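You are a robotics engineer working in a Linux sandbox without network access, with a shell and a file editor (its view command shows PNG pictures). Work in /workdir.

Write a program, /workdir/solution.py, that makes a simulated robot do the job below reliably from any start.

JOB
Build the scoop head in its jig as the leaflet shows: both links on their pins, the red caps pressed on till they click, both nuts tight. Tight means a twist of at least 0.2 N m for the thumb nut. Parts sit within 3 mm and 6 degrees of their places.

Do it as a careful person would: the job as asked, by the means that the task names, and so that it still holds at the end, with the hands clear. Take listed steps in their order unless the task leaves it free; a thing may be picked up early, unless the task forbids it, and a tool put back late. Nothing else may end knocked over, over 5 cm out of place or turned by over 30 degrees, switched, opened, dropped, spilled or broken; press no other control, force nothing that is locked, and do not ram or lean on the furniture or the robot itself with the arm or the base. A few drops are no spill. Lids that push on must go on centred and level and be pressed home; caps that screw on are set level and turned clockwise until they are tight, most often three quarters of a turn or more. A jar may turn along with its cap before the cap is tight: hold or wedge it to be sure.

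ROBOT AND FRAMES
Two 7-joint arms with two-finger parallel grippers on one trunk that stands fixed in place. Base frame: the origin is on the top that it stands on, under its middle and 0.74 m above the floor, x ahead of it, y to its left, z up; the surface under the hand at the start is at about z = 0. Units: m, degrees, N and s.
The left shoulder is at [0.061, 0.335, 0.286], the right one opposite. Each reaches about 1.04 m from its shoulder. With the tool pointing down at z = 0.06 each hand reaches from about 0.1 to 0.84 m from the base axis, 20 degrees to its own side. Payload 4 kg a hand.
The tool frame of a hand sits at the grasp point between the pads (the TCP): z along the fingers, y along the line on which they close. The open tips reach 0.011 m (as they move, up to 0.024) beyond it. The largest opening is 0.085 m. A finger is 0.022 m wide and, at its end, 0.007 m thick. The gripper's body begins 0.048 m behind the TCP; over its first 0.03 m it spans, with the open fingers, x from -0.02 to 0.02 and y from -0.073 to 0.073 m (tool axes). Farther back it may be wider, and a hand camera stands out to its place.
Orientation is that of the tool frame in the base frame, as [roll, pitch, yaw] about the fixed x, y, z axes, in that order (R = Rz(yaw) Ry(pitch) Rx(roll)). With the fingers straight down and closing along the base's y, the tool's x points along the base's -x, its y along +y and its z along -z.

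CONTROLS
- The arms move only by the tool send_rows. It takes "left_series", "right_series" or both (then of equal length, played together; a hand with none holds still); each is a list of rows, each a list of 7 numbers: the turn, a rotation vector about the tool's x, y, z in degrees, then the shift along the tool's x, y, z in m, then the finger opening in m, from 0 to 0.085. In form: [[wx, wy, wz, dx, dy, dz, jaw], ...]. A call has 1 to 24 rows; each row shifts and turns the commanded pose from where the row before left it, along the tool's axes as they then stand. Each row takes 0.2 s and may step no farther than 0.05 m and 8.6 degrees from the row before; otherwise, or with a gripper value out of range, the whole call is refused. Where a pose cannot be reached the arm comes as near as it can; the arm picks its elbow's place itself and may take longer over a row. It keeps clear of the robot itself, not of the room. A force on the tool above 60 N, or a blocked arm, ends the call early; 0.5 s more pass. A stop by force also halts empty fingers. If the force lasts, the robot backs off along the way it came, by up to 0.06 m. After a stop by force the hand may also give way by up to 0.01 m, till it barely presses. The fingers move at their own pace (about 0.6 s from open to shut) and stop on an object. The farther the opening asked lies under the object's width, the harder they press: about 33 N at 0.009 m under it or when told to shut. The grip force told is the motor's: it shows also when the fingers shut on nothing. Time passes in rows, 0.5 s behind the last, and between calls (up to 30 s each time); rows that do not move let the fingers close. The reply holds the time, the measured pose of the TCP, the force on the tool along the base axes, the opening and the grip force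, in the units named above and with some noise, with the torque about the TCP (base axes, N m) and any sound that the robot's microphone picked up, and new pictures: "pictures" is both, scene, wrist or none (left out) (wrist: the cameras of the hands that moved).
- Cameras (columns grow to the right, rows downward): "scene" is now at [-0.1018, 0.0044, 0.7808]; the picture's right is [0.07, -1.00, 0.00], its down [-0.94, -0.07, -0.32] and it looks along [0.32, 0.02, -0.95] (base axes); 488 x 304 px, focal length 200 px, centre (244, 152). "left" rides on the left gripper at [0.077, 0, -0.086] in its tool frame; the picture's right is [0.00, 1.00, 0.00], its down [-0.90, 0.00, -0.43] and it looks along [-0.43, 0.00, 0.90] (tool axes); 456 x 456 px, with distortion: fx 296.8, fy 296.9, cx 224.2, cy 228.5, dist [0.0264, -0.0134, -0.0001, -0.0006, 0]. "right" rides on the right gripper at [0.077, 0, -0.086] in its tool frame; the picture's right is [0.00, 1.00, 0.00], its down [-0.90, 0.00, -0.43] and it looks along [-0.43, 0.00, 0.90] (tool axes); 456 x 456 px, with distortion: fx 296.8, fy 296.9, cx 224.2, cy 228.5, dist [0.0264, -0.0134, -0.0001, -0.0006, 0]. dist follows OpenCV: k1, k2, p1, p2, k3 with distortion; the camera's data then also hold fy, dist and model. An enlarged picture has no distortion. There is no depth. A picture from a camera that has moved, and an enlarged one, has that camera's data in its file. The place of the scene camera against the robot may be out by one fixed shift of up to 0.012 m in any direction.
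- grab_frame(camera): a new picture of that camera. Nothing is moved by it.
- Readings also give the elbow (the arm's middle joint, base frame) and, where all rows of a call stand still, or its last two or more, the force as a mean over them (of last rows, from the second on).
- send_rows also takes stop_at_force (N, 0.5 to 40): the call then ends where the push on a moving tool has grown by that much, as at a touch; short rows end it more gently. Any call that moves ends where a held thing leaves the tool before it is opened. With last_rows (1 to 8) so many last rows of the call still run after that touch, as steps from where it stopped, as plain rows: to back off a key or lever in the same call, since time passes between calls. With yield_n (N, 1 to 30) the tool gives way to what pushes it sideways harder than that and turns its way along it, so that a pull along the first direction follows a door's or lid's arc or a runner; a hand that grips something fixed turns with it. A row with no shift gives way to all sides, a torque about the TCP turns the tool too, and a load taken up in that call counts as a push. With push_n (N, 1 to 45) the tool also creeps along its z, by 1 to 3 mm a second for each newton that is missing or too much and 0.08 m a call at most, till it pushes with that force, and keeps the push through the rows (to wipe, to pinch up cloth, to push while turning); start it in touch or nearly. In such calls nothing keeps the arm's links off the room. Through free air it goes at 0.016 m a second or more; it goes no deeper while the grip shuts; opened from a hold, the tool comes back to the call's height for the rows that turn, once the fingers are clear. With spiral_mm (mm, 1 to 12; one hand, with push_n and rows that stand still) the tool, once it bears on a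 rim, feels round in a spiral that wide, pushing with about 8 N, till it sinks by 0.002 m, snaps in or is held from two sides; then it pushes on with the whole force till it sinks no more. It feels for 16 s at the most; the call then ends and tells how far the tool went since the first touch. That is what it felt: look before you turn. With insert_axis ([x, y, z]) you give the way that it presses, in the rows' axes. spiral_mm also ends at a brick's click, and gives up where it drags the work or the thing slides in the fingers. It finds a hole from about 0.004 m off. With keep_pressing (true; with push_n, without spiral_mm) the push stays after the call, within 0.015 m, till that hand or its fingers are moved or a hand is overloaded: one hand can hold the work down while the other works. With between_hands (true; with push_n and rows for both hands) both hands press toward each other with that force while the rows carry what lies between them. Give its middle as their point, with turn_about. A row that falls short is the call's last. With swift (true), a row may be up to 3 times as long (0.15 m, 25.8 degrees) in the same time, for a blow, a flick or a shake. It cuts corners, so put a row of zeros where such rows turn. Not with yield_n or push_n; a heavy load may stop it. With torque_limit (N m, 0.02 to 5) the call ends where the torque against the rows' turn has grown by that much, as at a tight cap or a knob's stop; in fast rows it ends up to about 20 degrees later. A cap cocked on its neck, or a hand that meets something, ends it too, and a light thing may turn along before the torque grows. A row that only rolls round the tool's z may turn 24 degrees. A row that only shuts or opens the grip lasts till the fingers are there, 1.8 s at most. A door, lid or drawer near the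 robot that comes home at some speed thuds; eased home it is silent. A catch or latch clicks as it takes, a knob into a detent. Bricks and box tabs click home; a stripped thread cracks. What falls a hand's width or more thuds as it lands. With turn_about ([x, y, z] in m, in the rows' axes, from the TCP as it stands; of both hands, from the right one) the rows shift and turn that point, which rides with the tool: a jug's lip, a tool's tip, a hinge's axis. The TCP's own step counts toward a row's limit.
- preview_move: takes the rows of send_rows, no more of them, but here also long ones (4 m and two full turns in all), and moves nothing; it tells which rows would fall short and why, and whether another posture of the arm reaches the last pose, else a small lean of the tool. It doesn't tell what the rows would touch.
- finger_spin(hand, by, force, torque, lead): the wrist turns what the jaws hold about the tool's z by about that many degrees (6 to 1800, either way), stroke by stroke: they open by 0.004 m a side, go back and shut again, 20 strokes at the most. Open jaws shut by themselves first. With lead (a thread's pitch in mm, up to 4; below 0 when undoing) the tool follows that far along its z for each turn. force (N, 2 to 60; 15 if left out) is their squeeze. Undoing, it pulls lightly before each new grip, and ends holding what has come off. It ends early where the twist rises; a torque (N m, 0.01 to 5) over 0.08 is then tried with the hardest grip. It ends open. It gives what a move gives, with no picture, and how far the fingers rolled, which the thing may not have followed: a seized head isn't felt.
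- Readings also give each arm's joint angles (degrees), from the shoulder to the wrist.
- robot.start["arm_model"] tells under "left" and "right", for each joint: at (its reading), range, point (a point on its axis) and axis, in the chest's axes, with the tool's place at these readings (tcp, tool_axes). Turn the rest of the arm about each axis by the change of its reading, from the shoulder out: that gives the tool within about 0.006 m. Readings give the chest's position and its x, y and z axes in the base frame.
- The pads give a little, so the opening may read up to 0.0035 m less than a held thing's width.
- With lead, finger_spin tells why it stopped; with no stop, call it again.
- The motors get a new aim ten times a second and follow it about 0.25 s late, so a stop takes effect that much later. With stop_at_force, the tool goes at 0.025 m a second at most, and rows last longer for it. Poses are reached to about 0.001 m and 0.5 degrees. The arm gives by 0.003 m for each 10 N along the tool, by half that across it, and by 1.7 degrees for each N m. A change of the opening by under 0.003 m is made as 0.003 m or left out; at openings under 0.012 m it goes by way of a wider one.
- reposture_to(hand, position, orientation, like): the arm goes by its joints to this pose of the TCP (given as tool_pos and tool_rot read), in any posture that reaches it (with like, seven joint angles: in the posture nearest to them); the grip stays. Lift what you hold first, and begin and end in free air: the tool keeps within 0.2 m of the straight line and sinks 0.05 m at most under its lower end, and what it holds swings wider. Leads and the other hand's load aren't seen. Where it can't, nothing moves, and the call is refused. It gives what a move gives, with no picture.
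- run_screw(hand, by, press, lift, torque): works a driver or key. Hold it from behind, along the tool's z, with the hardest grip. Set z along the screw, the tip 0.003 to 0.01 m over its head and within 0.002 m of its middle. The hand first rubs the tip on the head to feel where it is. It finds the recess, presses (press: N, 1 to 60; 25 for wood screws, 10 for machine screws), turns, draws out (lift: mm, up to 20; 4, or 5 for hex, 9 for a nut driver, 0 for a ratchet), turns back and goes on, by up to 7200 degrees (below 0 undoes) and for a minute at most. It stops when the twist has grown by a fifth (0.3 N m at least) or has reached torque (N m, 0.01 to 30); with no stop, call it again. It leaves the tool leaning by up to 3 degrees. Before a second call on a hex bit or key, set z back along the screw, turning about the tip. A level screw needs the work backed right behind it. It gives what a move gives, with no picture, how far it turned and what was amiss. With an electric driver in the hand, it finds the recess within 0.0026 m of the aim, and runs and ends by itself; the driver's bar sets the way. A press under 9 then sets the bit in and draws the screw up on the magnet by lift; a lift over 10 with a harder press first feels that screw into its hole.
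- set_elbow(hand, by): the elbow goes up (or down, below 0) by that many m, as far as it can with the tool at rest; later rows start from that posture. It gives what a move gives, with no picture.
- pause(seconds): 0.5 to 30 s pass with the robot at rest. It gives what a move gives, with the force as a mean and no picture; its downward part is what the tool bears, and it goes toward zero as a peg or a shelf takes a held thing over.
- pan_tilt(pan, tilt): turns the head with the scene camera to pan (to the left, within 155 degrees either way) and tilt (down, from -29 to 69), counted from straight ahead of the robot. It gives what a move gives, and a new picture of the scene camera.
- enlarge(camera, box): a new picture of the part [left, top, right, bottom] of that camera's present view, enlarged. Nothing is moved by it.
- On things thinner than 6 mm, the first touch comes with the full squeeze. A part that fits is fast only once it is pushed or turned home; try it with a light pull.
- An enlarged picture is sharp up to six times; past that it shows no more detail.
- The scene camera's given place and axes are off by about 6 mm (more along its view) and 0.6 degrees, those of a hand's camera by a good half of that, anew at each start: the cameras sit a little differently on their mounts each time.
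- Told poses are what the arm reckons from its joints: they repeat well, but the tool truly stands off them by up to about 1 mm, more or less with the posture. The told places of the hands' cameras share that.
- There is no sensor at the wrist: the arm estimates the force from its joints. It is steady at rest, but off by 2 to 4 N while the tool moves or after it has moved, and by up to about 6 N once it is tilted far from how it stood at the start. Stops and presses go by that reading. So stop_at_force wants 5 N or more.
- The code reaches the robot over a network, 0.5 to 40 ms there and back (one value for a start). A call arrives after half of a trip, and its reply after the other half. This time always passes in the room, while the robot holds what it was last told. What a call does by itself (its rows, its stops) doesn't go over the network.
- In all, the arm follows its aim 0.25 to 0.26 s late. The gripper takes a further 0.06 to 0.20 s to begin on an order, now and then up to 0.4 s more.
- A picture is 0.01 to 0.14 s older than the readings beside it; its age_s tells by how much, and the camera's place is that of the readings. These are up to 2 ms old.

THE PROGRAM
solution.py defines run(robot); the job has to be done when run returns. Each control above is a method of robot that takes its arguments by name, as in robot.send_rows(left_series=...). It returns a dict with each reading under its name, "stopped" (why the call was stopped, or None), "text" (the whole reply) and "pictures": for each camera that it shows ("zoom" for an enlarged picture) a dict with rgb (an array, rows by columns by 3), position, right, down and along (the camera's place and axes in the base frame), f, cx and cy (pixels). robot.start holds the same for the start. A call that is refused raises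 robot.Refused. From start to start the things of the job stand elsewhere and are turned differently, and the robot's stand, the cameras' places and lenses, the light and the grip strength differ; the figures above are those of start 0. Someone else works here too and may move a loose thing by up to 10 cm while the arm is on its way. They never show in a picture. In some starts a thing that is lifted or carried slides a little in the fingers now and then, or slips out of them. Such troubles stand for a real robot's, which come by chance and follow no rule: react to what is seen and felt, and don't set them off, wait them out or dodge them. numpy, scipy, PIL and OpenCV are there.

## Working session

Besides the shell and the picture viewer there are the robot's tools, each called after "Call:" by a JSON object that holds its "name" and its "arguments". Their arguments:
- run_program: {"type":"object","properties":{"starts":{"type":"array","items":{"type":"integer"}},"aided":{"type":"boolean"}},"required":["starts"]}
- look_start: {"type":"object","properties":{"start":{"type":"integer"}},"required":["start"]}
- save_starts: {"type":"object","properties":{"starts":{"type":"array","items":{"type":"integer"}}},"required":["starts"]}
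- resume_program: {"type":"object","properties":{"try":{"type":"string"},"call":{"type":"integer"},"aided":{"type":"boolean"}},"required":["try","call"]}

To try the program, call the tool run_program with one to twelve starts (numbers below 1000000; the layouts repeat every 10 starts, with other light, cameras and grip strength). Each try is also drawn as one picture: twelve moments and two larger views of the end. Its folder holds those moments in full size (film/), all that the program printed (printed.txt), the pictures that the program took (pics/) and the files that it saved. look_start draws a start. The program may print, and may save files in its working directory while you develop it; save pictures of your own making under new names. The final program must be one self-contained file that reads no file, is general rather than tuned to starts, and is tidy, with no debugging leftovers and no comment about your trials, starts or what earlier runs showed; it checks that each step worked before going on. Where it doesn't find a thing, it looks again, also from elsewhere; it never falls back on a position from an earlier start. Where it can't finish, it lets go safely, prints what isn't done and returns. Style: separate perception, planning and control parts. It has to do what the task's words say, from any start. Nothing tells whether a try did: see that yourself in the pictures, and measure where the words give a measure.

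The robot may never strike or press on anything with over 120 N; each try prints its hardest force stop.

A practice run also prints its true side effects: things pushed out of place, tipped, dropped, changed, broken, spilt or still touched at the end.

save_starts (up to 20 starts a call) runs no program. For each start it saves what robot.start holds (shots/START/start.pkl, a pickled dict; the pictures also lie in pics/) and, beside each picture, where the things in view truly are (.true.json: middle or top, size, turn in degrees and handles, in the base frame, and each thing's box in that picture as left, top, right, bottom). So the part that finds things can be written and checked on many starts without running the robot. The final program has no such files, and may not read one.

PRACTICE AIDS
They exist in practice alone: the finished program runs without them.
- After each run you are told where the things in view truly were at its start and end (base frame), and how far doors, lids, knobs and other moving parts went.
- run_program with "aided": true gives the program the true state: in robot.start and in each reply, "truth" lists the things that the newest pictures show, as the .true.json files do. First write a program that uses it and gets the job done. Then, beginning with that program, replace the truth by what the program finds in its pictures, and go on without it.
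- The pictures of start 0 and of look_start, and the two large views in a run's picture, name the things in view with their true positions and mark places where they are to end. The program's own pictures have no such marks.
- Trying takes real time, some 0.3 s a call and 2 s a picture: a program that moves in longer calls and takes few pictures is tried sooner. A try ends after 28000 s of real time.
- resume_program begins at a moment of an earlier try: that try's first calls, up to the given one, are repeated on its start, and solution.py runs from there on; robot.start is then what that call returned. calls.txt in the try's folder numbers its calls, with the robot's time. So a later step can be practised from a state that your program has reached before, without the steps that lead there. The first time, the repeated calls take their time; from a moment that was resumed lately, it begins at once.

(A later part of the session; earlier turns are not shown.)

View /workdir/pics/a.png

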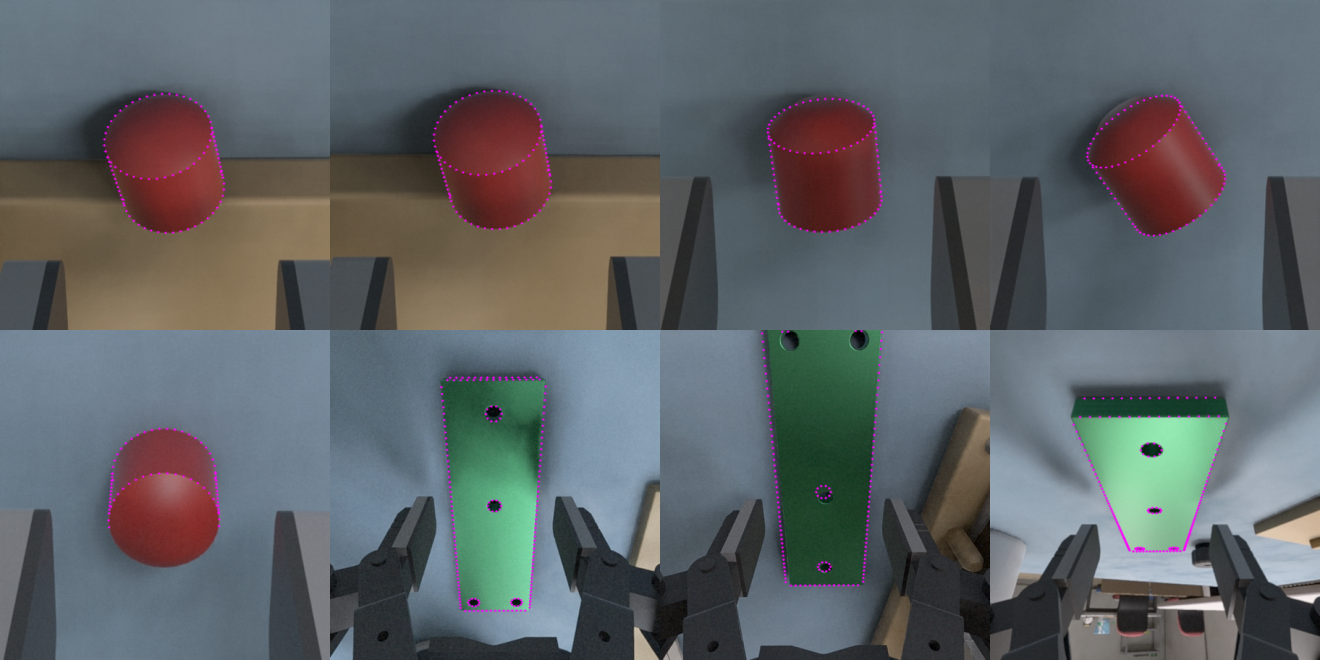

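```bash
cd /workdir; wc -l src/*.py; cat src/10_geometry.py src/20_models.py
```

```text
   184 src/10_geometry.py
   364 src/20_models.py
   538 src/30_perception.py
    80 src/40_kinematics.py
   364 src/50_planning.py
   230 src/60_control.py
   443 src/70_job.py
  2203 total
"""Builds the scoop head in its jig.

Lengths are in millimetres and angles in degrees; a pose is a 4 x 4 matrix.
The file has five parts: geometry, the models of things, perception, planning
and control. The job itself, in the leaflet's order, comes last.
"""
import itertools
import math
import re
from contextlib import suppress
from dataclasses import dataclass, replace
from functools import cached_property, lru_cache

import cv2
import numpy as np
from scipy.optimize import least_squares
from scipy.spatial import cKDTree
from scipy.spatial.transform import Rotation


# =============================================================================
# Geometry
# =============================================================================

def shift(x=0.0, y=0.0, z=0.0):
    pose = np.eye(4)
    pose[:3, 3] = x, y, z
    return pose


def turn(axis, degrees):
    """A turn about the x (0), y (1) or z (2) axis."""
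    c, s = math.cos(math.radians(degrees)), math.sin(math.radians(degrees))
    i, j = (axis + 1) % 3, (axis + 2) % 3
    pose = np.eye(4)
    pose[i, i], pose[i, j], pose[j, i], pose[j, j] = c, -s, s, c
    return pose


def flat(x=0.0, y=0.0, z=0.0, yaw=0.0):
    return shift(x, y, z) @ turn(2, yaw)


def inv(pose):
    back = np.eye(4)
    back[:3, :3] = pose[:3, :3].T
    back[:3, 3] = -pose[:3, :3].T @ pose[:3, 3]
    return back


def carry(pose, points):
    return np.asarray(points, float) @ pose[:3, :3].T + pose[:3, 3]


def from_step(step):
    """The pose of a six-vector: a shift, then a rotation vector in degrees."""
    pose = shift(*step[:3])
    pose[:3, :3] = cv2.Rodrigues(np.radians(np.asarray(step[3:], float)))[0]
    return pose


def to_step(pose):
    return np.r_[pose[:3, 3], Rotation.from_matrix(pose[:3, :3]).as_rotvec(degrees=True)]


def yaw_of(pose):
    return math.degrees(math.atan2(pose[1, 0], pose[0, 0]))


def lean_of(pose):
    """How far the pose's z axis is from pointing up."""
    return math.degrees(math.acos(np.clip(pose[2, 2], -1, 1)))


def apart(a, b):
    """The level distance between two poses."""
    return float(np.hypot(*(a[:2, 3] - b[:2, 3])))


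def raised(pose, by):
    return shift(z=by) @ pose


def wrap(degrees):
    return (degrees + 180.0) % 360.0 - 180.0


def rectangle(x0, x1, y0, y1):
    return np.array([(x0, y0), (x1, y0), (x1, y1), (x0, y1)], float)


def circle(x, y, radius, count=16):
    angles = np.arange(count) * 2 * np.pi / count
    return np.c_[x + radius * np.cos(angles), y + radius * np.sin(angles)]


def at_height(outline, z):
    return np.c_[outline, np.full(len(outline), float(z))]


class Solids:
    """A union of prisms, each a list of planes with outward normals: its walls, then its two ends."""

    def __init__(self, pieces=()):
        self.pieces = list(pieces)

    @staticmethod
    def prism(outline, bottom, top):
        outline = np.asarray(outline, float)
        sides = np.roll(outline, -1, 0) - outline
        normals = np.c_[sides[:, 1], -sides[:, 0]] / np.hypot(*sides.T)[:, None]
        normals *= np.sign(normals[0] @ (outline[0] - outline.mean(0)))
        walls = np.c_[at_height(normals, 0), -(normals * outline).sum(1)]
        return Solids([np.r_[walls, [(0, 0, 1, -top), (0, 0, -1, bottom)]]])

    def __add__(self, other):
        return Solids(self.pieces + other.pieces)

    def moved(self, pose):
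        back = inv(pose)
        return Solids(piece @ back for piece in self.pieces)

    def grown(self, by):
        return Solids(piece - (0, 0, 0, by) for piece in self.pieces)

    @cached_property
    def _stack(self):
        starts = np.cumsum([0] + [len(piece) for piece in self.pieces[:-1]])
        return np.concatenate(self.pieces).astype(np.float32), starts

    def _heights(self, points):
        planes = self._stack[0]
        return planes[:, :3] @ np.asarray(points, np.float32).T + planes[:, 3:]

    def gaps(self, points):
        """About the distance from each piece (rows) to each point; below 0 inside."""
        starts = self._stack[1]
        ends = starts + [len(piece) - 2 for piece in self.pieces]
        both = np.maximum.reduceat(self._heights(points), np.c_[starts, ends].ravel())
        walls, lids = both[::2], both[1::2]
        return np.where((walls > 0) & (lids > 0), np.hypot(walls, lids), np.maximum(walls, lids))

    def distance(self, points):
        return self.gaps(points).min(0) if self.pieces else np.full(len(points), np.inf)

    def hide(self, eye, points):
        """Which points a piece hides from the eye."""
        if not self.pieces or not len(points):
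            return np.zeros(len(points), bool)
        start = self._heights(points)
        slope = self._heights([eye]) - start
        cross = -start / np.where(slope == 0, 1e-9, slope)
        enter = np.maximum.reduceat(np.where(slope < 0, cross, 0), self._stack[1])
        leave = np.minimum.reduceat(np.where(slope >= 0, cross, 1), self._stack[1])
        return (np.maximum(enter, 0) < np.minimum(leave, 1)).any(0)


def beads(start, end, radius, count=None):
    """Balls (x, y, z, radius) strung along a line."""
    count = count or int(math.dist(start, end) / radius) + 2
    return np.c_[np.linspace(start, end, count), np.full(count, float(radius))]


def carry_balls(pose, balls):
    return np.c_[carry(pose, balls[:, :3]), balls[:, 3]]


def ball_gap(these, those):
    """The least distance between two sets of balls."""
    a, b = these[:, :3], those[:, :3]
    squares = (a * a).sum(1)[:, None] + (b * b).sum(1) - 2 * a @ b.T
    return float((np.sqrt(np.maximum(squares, 0)) - these[:, 3:] - those[:, 3]).min())


def balls_hide(balls, eye, points):
    """Which points a ball hides from the eye."""
    if not len(balls) or not len(points):
        return np.zeros(len(points), bool)
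    rays, centres = points - eye, balls[:, :3] - eye
    lengths = np.linalg.norm(rays, axis=1)[:, None]
    along = rays @ centres.T / lengths
    nearest = np.clip(along, 0, lengths)
    squares = (centres ** 2).sum(1) - 2 * along * nearest + nearest ** 2
    return (squares < balls[:, 3] ** 2).any(1)
# =============================================================================
# Models of the things and of the robot
# =============================================================================

(BLUE, WOOD, NEUTRAL, PALE, DARK, RED, ORANGE, YELLOW, GREEN, NOT_BLUE, NOT_GREEN,
 BLOCKED) = (1 << bit for bit in range(12))


ACROSS, ALL_ROUND = (0, 180), tuple(range(0, 360, 30))


@dataclass(frozen=True)
class Grip:
    """Where a part can be held."""
    spots: list             # x and y on the part, the best first
    top: float              # height of the part there
    depth: float            # how far the fingertips reach down from that
    width: float
    yaws: tuple = ACROSS    # at 0 the fingers close along the part's y axis


class Shape:
    """A rigid thing: its solid pieces, the edges it shows and its colours.

    Its frame lies on its underside with z up. `symmetry` is the least turn
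    about z that leaves it the same, or 0 for a round thing. It is put into
    the jig by `grip`; the spare grips only serve to move it on the table.
    """

    def __init__(self, name, paint, grain, anchor, symmetry=360, grip=None, spare_grips=()):
        self.name, self.paint, self.grain, self.roughness = name, paint, grain, 0.12
        self.anchor, self.symmetry = np.array(anchor, float), symmetry
        self.grip, self.spare_grips = grip, spare_grips
        self.solids = Solids()
        self.corners = np.empty((0, 3))
        self.marks, self.mark_paints = np.empty((0, 3)), np.empty(0, int)
        self.edges = np.empty((0, 7))    # point, direction, weight
        self.rods = []

    def __repr__(self):
        return self.name

    def block(self, outline, bottom, top):
        self.solids += Solids.prism(outline, bottom, top)
        self.corners = np.r_[self.corners, at_height(outline, bottom), at_height(outline, top)]

    def mark(self, points, paint=None):
        """Points at which a picture should show a colour."""
        self.marks = np.r_[self.marks, points]
        self.mark_paints = np.r_[self.mark_paints, np.full(len(points), paint or self.paint)]

    def patch(self, x0, x1, y0, y1, z, columns, rows, paint=None):
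        grid = itertools.product(np.linspace(x0, x1, columns), np.linspace(y0, y1, rows), [z])
        self.mark(np.array(list(grid)), paint)

    def line(self, start, end, weight=1.0):
        self.edges = np.r_[self.edges, edge_samples(start, end, self.grain / 2, weight)]

    def rim(self, outline, z, weight=1.0, closed=True):
        points = at_height(outline, z)
        for start, end in list(zip(points, np.roll(points, -1, 0)))[:None if closed else -1]:
            self.line(start, end, weight)

    def arc(self, x, y, radius, z, weight=1.0, first=0, last=360):
        count = max(10, int(radius * math.radians(last - first) / self.grain * 2))
        angles = np.radians(first + (np.arange(count) + 0.5) / count * (last - first))
        c, s, one = np.cos(angles), np.sin(angles), np.ones(count)
        samples = np.c_[x + radius * c, y + radius * s, z * one, -s, c, 0 * one, weight * one]
        self.edges = np.r_[self.edges, samples]

    def rod(self, x, y, radius, bottom, top, weight=1.0, bevel=0.0):
        """An upright cylinder, whose outline depends on the eye."""
        self.block(circle(x, y, radius), bottom, top)
        self.rods.append((x, y, radius, bottom, top - bevel, weight))

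    def pin(self, x, y, bottom, top):
        self.rod(x, y, 2.97, bottom, top, 0.7, bevel=2)
        self.arc(x, y, 2, top)

    def edges_from(self, eye):
        found = [self.edges]
        for x, y, radius, bottom, top, weight in self.rods:
            distance = math.hypot(eye[0] - x, eye[1] - y)
            if distance > 1.5 * radius:
                for side in (1, -1):
                    angle = math.atan2(eye[1] - y, eye[0] - x) + side * math.acos(radius / distance)
                    foot = x + radius * math.cos(angle), y + radius * math.sin(angle)
                    found.append(edge_samples((*foot, bottom), (*foot, top), self.grain / 2, weight))
        return np.concatenate(found)

    @cached_property
    def centre(self):
        return (self.corners.min(0) + self.corners.max(0)) / 2

    @cached_property
    def radius(self):
        return float(np.linalg.norm(self.corners - self.centre, axis=1).max())

    @cached_property
    def height(self):
        return float(self.corners[:, 2].max())

    @cached_property
    def balls(self):
        """Small balls that stand in for the thing while it is carried."""
        points = np.r_[self.marks, self.corners[::2]]
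        return np.c_[points, np.zeros(len(points))]


def edge_samples(start, end, spacing, weight):
    start, end = np.asarray(start, float), np.asarray(end, float)
    length = np.linalg.norm(end - start)
    count = max(2, round(length / spacing))
    points = start + np.outer((np.arange(count) + 1) / (count + 1), end - start)
    return np.c_[points, np.tile(np.r_[(end - start) / length, weight], (count, 1))]


PIVOT_Y, PIVOT_TOP = 14.0, 78.0
STUD_XS, STUD_TOP = (-75.0, -125.0), 97.0
PLATE_TOP, BLOCK_TOP, LINK_LEVEL, CAP_LEVEL, COVER_LEVEL, NUT_LEVEL = 21.3, 52.0, 61.0, 69.0, 71.0, 79.0
JAW_PIN, JAW_PIN_TOP = (21.0, 22.0), 57.5
SLIDER_PIN_Y, SLIDER_PIN_TOP, SLIDER_X = 12.0, 17.6, -45.0
LINK_SPAN, NUT_PITCH = 70.25, 1.0


def make_jig():
    """The origin lies between the pivots; x runs from the studs to the pad."""
    shape = Shape("jig", WOOD, 10, (-30, 0, 15.6))
    board = rectangle(-164.5, 104.4, -65.6, 65.6)
    shape.block(board, 0, 15.6)
    shape.rim(board, 15.6, 0.7)
    shape.rim(rectangle(-125.3, -45, -58.3, -42), 15.7, 3)
    boxes = [(13.8, 95, -45.9, 45.9, 15.6, PLATE_TOP), (-152, 12.9, -26, 26, 15.6, PLATE_TOP),
             (-143.5, -32.6, -19.9, 19.9, PLATE_TOP, BLOCK_TOP),
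             (-31, -13.3, 26, 46, 15.6, 24), (-31, -13.3, -46, -26, 15.6, 24)]
    for *sides, bottom, top in boxes:
        shape.block(rectangle(*sides), bottom, top)
        shape.rim(rectangle(*sides), top)
    for side in (1, -1):
        shape.pin(0, side * PIVOT_Y, PLATE_TOP, PIVOT_TOP)
        shape.rod(42, side * 52.5, 5, 15.6, 37.8, 0.5, bevel=2)
        shape.patch(-145, 85, side * 62, side * 62, 15.6, 12, 1)
    for x in STUD_XS:
        shape.pin(x, 0, BLOCK_TOP, STUD_TOP)
    shape.patch(-160, 101, -45, 45, 15.6, 2, 6)
    shape.patch(22, 88, -38, 38, PLATE_TOP, 5, 5, NEUTRAL)
    shape.patch(-135, 0, -12, 12, BLOCK_TOP, 6, 2, NEUTRAL)
    return shape


def make_jaw(side):
    """The jaw for the pivot on that side; the origin is the middle of its hub."""
    top, pin = 39.6, (JAW_PIN[0], side * JAW_PIN[1])
    shape = Shape("left jaw" if side > 0 else "right jaw", DARK | NEUTRAL, 6, (57.2, side * 1.4, top),
                  grip=Grip([(-3, 0), (-5, 0)], top, 11.0, 18.0),
                  spare_grips=[Grip([pin], JAW_PIN_TOP, 15.5, 6.0, ALL_ROUND)])
    mirror = np.array([1, side])
    body = mirror * np.array([(91.5, -13.4), (88.7, 3.7), (78.8, 18.6), (62, 28.6), (42.2, 31.6),
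                              (24.1, 30.6), (12, 25.5), (12, -13.4)])
    shape.block(body, 0, top)
    shape.rim(body[:7], top, closed=False)
    shape.rim(body[:7], 0, 0.3, closed=False)
    shape.rim(mirror * rectangle(39.9, 74.5, -9.37, 12.15), top + 0.05, 3)
    shape.block(rectangle(6, 12, -6, 6), 0, top)
    shape.rod(0, 0, 9, 0, top)
    shape.arc(0, 0, 9, top, 1.5, 50, 310)
    shape.arc(0, 0, 3.2, top, 0.7)
    shape.pin(*pin, top, JAW_PIN_TOP)
    shape.patch(42.5, 72, side * -7, side * 9.5, top, 6, 4, YELLOW)
    inside = body * 0.9 + 0.1 * body.mean(0)
    inside = np.r_[inside, (inside + np.roll(inside, 1, 0)) / 2, circle(0, 0, 6.5, 8)]
    shape.mark(at_height(inside, top))
    shape.mark(at_height(inside[::2], 4), shape.paint | YELLOW)
    return shape


def make_bush():
    shape = Shape("bush", YELLOW, 2, (0, 0, 11), 0, Grip([(0, 0)], 19.0, 14.0, 12.0))
    shape.rod(0, 0, 6, 0, 19)
    shape.arc(0, 0, 6, 19)
    shape.arc(0, 0, 3.2, 19)
    shape.arc(0, 0, 3.2, 0)
    shape.arc(0, 0, 6, 0, 0.3)
    shape.mark(at_height(circle(0, 0, 4.7, 12), 19))
    for z in (3, 10):
        shape.mark(at_height(circle(0, 0, 4.5, 8), z), YELLOW | DARK)
    return shape


def make_slider():
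    """The origin lies between the two pins."""
    top = 9.0
    shape = Shape("slider", PALE, 4, (-48, 0, top), grip=Grip([(-50, 0), (-35, 0), (-70, 0)], top, 7.0, 26.2),
                  spare_grips=[Grip([(-98, 0)], top, 7.0, 26.2), Grip([(0, 0)], top, 7.0, 38.2),
                               Grip([(0, SLIDER_PIN_Y), (0, -SLIDER_PIN_Y)], SLIDER_PIN_TOP, 7.5, 6.0, ALL_ROUND)])
    outline = [(9, -19.1), (9, 19.1), (-9, 19.1), (-9, 13.1), (-111, 13.1), (-111, -13.1),
               (-9, -13.1), (-9, -19.1)]
    shape.rim(outline, top)
    shape.rim(outline, 0, 0.3)
    shape.block(rectangle(-9, 9, -19.1, 19.1), 0, top)
    for x0, x1 in ((-12.75, -9), (-62.8, -36.8), (-111, -86.9)):
        shape.block(rectangle(x0, x1, -6.3, 6.3), 0, top)
    for x0, x1 in ((-36.8, -12.75), (-86.9, -62.8)):
        shape.rim(rectangle(x0, x1, -6.3, 6.3), top)
        shape.patch(x0 + 7, x1 - 7, 0, 0, top / 2, 3, 1, BLUE | DARK | WOOD | GREEN)
    for side in (1, -1):
        shape.block(rectangle(-111, -9, side * 6.3, side * 13.1), 0, top)
        shape.pin(0, side * SLIDER_PIN_Y, top, SLIDER_PIN_TOP)
    shape.patch(-108, -12, -10, 10, top, 12, 2)
    shape.patch(-6, 6, -17, 17, top, 3, 2)
    shape.patch(-6, 6, -16, 16, top, 2, 2)
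    shape.patch(-105, 5, 0, 0, top, 3, 1)
    return shape


def make_link():
    top, half = 8.0, LINK_SPAN / 2
    shape = Shape("link", ORANGE, 3, (0, 0, top), 180, Grip([(-11, 0)], top, 6.4, 11.4),
                  [Grip([(half, 0)], top, 6.4, 13.6, ALL_ROUND)])
    shape.block(rectangle(4 - half, half - 4, -5.7, 5.7), 0, top)
    for side in (1, -1):
        shape.line((5 - half, side * 5.7, top), (half - 5, side * 5.7, top))
        shape.line((5 - half, side * 5.7, 0), (half - 5, side * 5.7, 0), 0.3)
        shape.block(circle(side * half, 0, 6.8), 0, top)
        shape.arc(side * half, 0, 6.8, top, 1.5, -20 - 90 * side, 200 - 90 * side)
        shape.arc(side * half, 0, 3.3, top, 1.5)
        shape.mark(at_height(circle(side * half, 0, 5, 6), top))
    shape.patch(7 - half, half - 7, -3.8, 3.8, top, 10, 2)
    return shape


def make_cap():
    shape = Shape("cap", RED, 2, (0, 0, 8), 0, Grip([(0, 0)], 14.5, 11.5, 14.0))
    shape.rod(0, 0, 7, 0, 14.5, bevel=2.5)
    shape.arc(0, 0, 7, 12)
    shape.arc(0, 0, 7, 0, 0.5)
    for z in (2, 7, 12):
        shape.mark(at_height(circle(0, 0, 5, 8), z))
    return shape


def make_cover():
    """The origin lies between the two holes for the pivots."""
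    top = 8.0
    shape = Shape("cover", GREEN, 6, (-66, 0, top), grip=Grip([(-66, 0), (-85, 0), (-100, 0)], top, 6.4, 45.8),
                  spare_grips=[Grip([(-40, 0), (-120, 0), (-12, 0)], top, 6.4, 45.8)])
    outline = rectangle(-140, 7.9, -22.9, 22.9)
    shape.block(outline, 0, top)
    shape.rim(outline, top)
    shape.rim(outline, 0, 0.3)
    for x, y in [(0, PIVOT_Y), (0, -PIVOT_Y)] + [(x, 0) for x in STUD_XS]:
        shape.arc(x, y, 3.6, top, 2)
    shape.patch(-137, 5, -20, 20, top, 12, 2)
    shape.patch(-137, 5, -7, 7, top, 5, 2)
    return shape


def make_nut():
    shape = Shape("nut", DARK, 3, (0, 0, 13), 0, Grip([(0, 0)], 18.0, 12.0, 26.5))
    shape.roughness = 0.25
    shape.rod(0, 0, 9, 0, 6, 0.5)
    shape.rod(0, 0, 13, 6, 17, 0.7)
    shape.block(circle(0, 0, 11.7), 17, 18)
    for radius, z, weight in ((11.7, 18, 1), (3.25, 18, 2), (13, 6, 0.7), (9, 0, 0.3), (3.25, 0, 2)):
        shape.arc(0, 0, radius, z, weight)
    shape.mark(at_height(circle(0, 0, 7, 8), 17))
    for z in (9, 17):
        shape.mark(at_height(circle(0, 0, 11, 12), z))
    return shape


def make_board():
    """The small wooden board that a link lies on."""
    shape = Shape("board", WOOD, 10, (0, 0, 8), 180)
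    outline = rectangle(-65, 65, -85, 85)
    shape.block(outline, 0, 8)
    shape.rim(outline, 8)
    shape.patch(-60, 60, -80, 80, 8, 7, 9, WOOD | ORANGE)
    return shape


def make_leaflet():
    """A sheet that leans back along its y axis, with its stand under it."""
    shape = Shape("leaflet", NOT_BLUE, 20, (0, 0, 132))
    profile = [(-96.5, 0), (100, 0), (58, 267), (48, 267)]
    shape.solids = Solids.prism(profile, -210, 210).moved(turn(2, 90) @ turn(0, 90))
    shape.corners = np.array([(x, y, z) for x in (-210, 210) for y, z in profile], float)
    sheet = np.array([(-210, -96.5, 2), (210, -96.5, 2), (210, 48, 265), (-210, 48, 265)])
    for start, end in zip(sheet, np.roll(sheet, -1, 0)):
        shape.line(start, end)
    for up in (0.03, 0.12, 0.25, 0.4, 0.6):
        y, z = 144.5 * up - 96.5, 265 * up
        shape.patch(-200, 200, y, y, z, 9, 1)
        shape.patch(-222, 222, y, y, z, 2, 1, BLUE)
    shape.patch(-200, 200, -108, -108, 0, 12, 1, BLUE)
    return shape


JIG, BOARD, LEAFLET = make_jig(), make_board(), make_leaflet()
JAWS = {1: make_jaw(1), -1: make_jaw(-1)}
BUSH, SLIDER, LINK, CAP, COVER, NUT = make_bush(), make_slider(), make_link(), make_cap(), make_cover(), make_nut()
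PARTS_LIST = {JAWS[1]: 1, JAWS[-1]: 1, BUSH: 2, SLIDER: 1, LINK: 2, CAP: 2, COVER: 1, NUT: 2}


@dataclass(eq=False)
class Thing:
    shape: Shape
    pose: np.ndarray

    @property
    def solids(self):
        return self.shape.solids.moved(self.pose)

    @property
    def centre(self):
        return carry(self.pose, self.shape.centre)

    @property
    def toppled(self):
        return not self.shape.symmetry and lean_of(self.pose) > 8


def tipped(shape, rotation):
    """The pose of a part that lies on the table, turned like that."""
    return raised(rotation, -carry(rotation, shape.corners)[:, 2].min())


def solids_of(things):
    return sum((thing.solids for thing in things), Solids())


# The camera mast and its foot, in the base frame.
MAST = np.r_[beads((-5, 0, 106), (-165, 0, 740), 21), beads((0, 0, 10), (0, 0, 60), 49),
             beads((-90, 14, 106), (57, 14, 106), 18), beads((-90, -14, 106), (57, -14, 106), 18),
             [(-79, 0, 104, 38)]]
HEAD = np.array([(-140.0, 0, 780, 80)])

UPPER_ARM, FOREARM, WRIST_TO_TCP = 420.8, 314.3, 309.4
PAD_HALF_WIDTH, WIDEST_OPENING = 11.0, 85.0


def tip_reach(opening):
    """How far the fingertips stand beyond the TCP; they swing on short links."""
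    return math.sqrt(57.5 ** 2 - (opening / 2 - 5.5) ** 2) - 33.1


@lru_cache
def finger_balls(opening):
    half, tip = opening / 2, tip_reach(opening)
    pad = [(x, half + 3.6, tip - z, 3.6) for x in (-7.4, -2.5, 2.5, 7.4) for z in (3.6, 8.5, 13.5)]
    pad += [(x, half + 10, tip - z, 3.6) for x in (-4, 0, 4) for z in (8, 13.5)]
    pad += [(x, half + 6.8, tip - z, 6.8) for x in (-4.5, 4.5) for z in (19, 25, 31)]
    pad += [(x, half + y, tip, 0) for x in (-PAD_HALF_WIDTH, 0, PAD_HALF_WIDTH) for y in (0, 7)]
    knuckle = 55 + opening / 12, -63 - opening / 3.5
    links = [beads((x, *a), (x, *b), 9) for x in (-7, 7) for a, b in
             (((half + 9, tip - 38), (half + 24, tip - 51)), ((half + 24, tip - 51), knuckle))]
    links += [beads((x, half + 7, tip - 45), (x, 13, -77), 9) for x in (-11, 11)]
    finger = np.concatenate([pad] + links)
    return np.r_[finger, finger * (1, -1, 1, 1)]


# The palm, the camera with its bracket and the wrist, in the tool frame.
PALM = np.r_[beads((0, -22, -70), (0, 22, -70), 22), beads((0, 0, -100), (0, 0, -WRIST_TO_TCP), 45),
             beads((50, 0, -135), (85, 0, -108), 26)]
```

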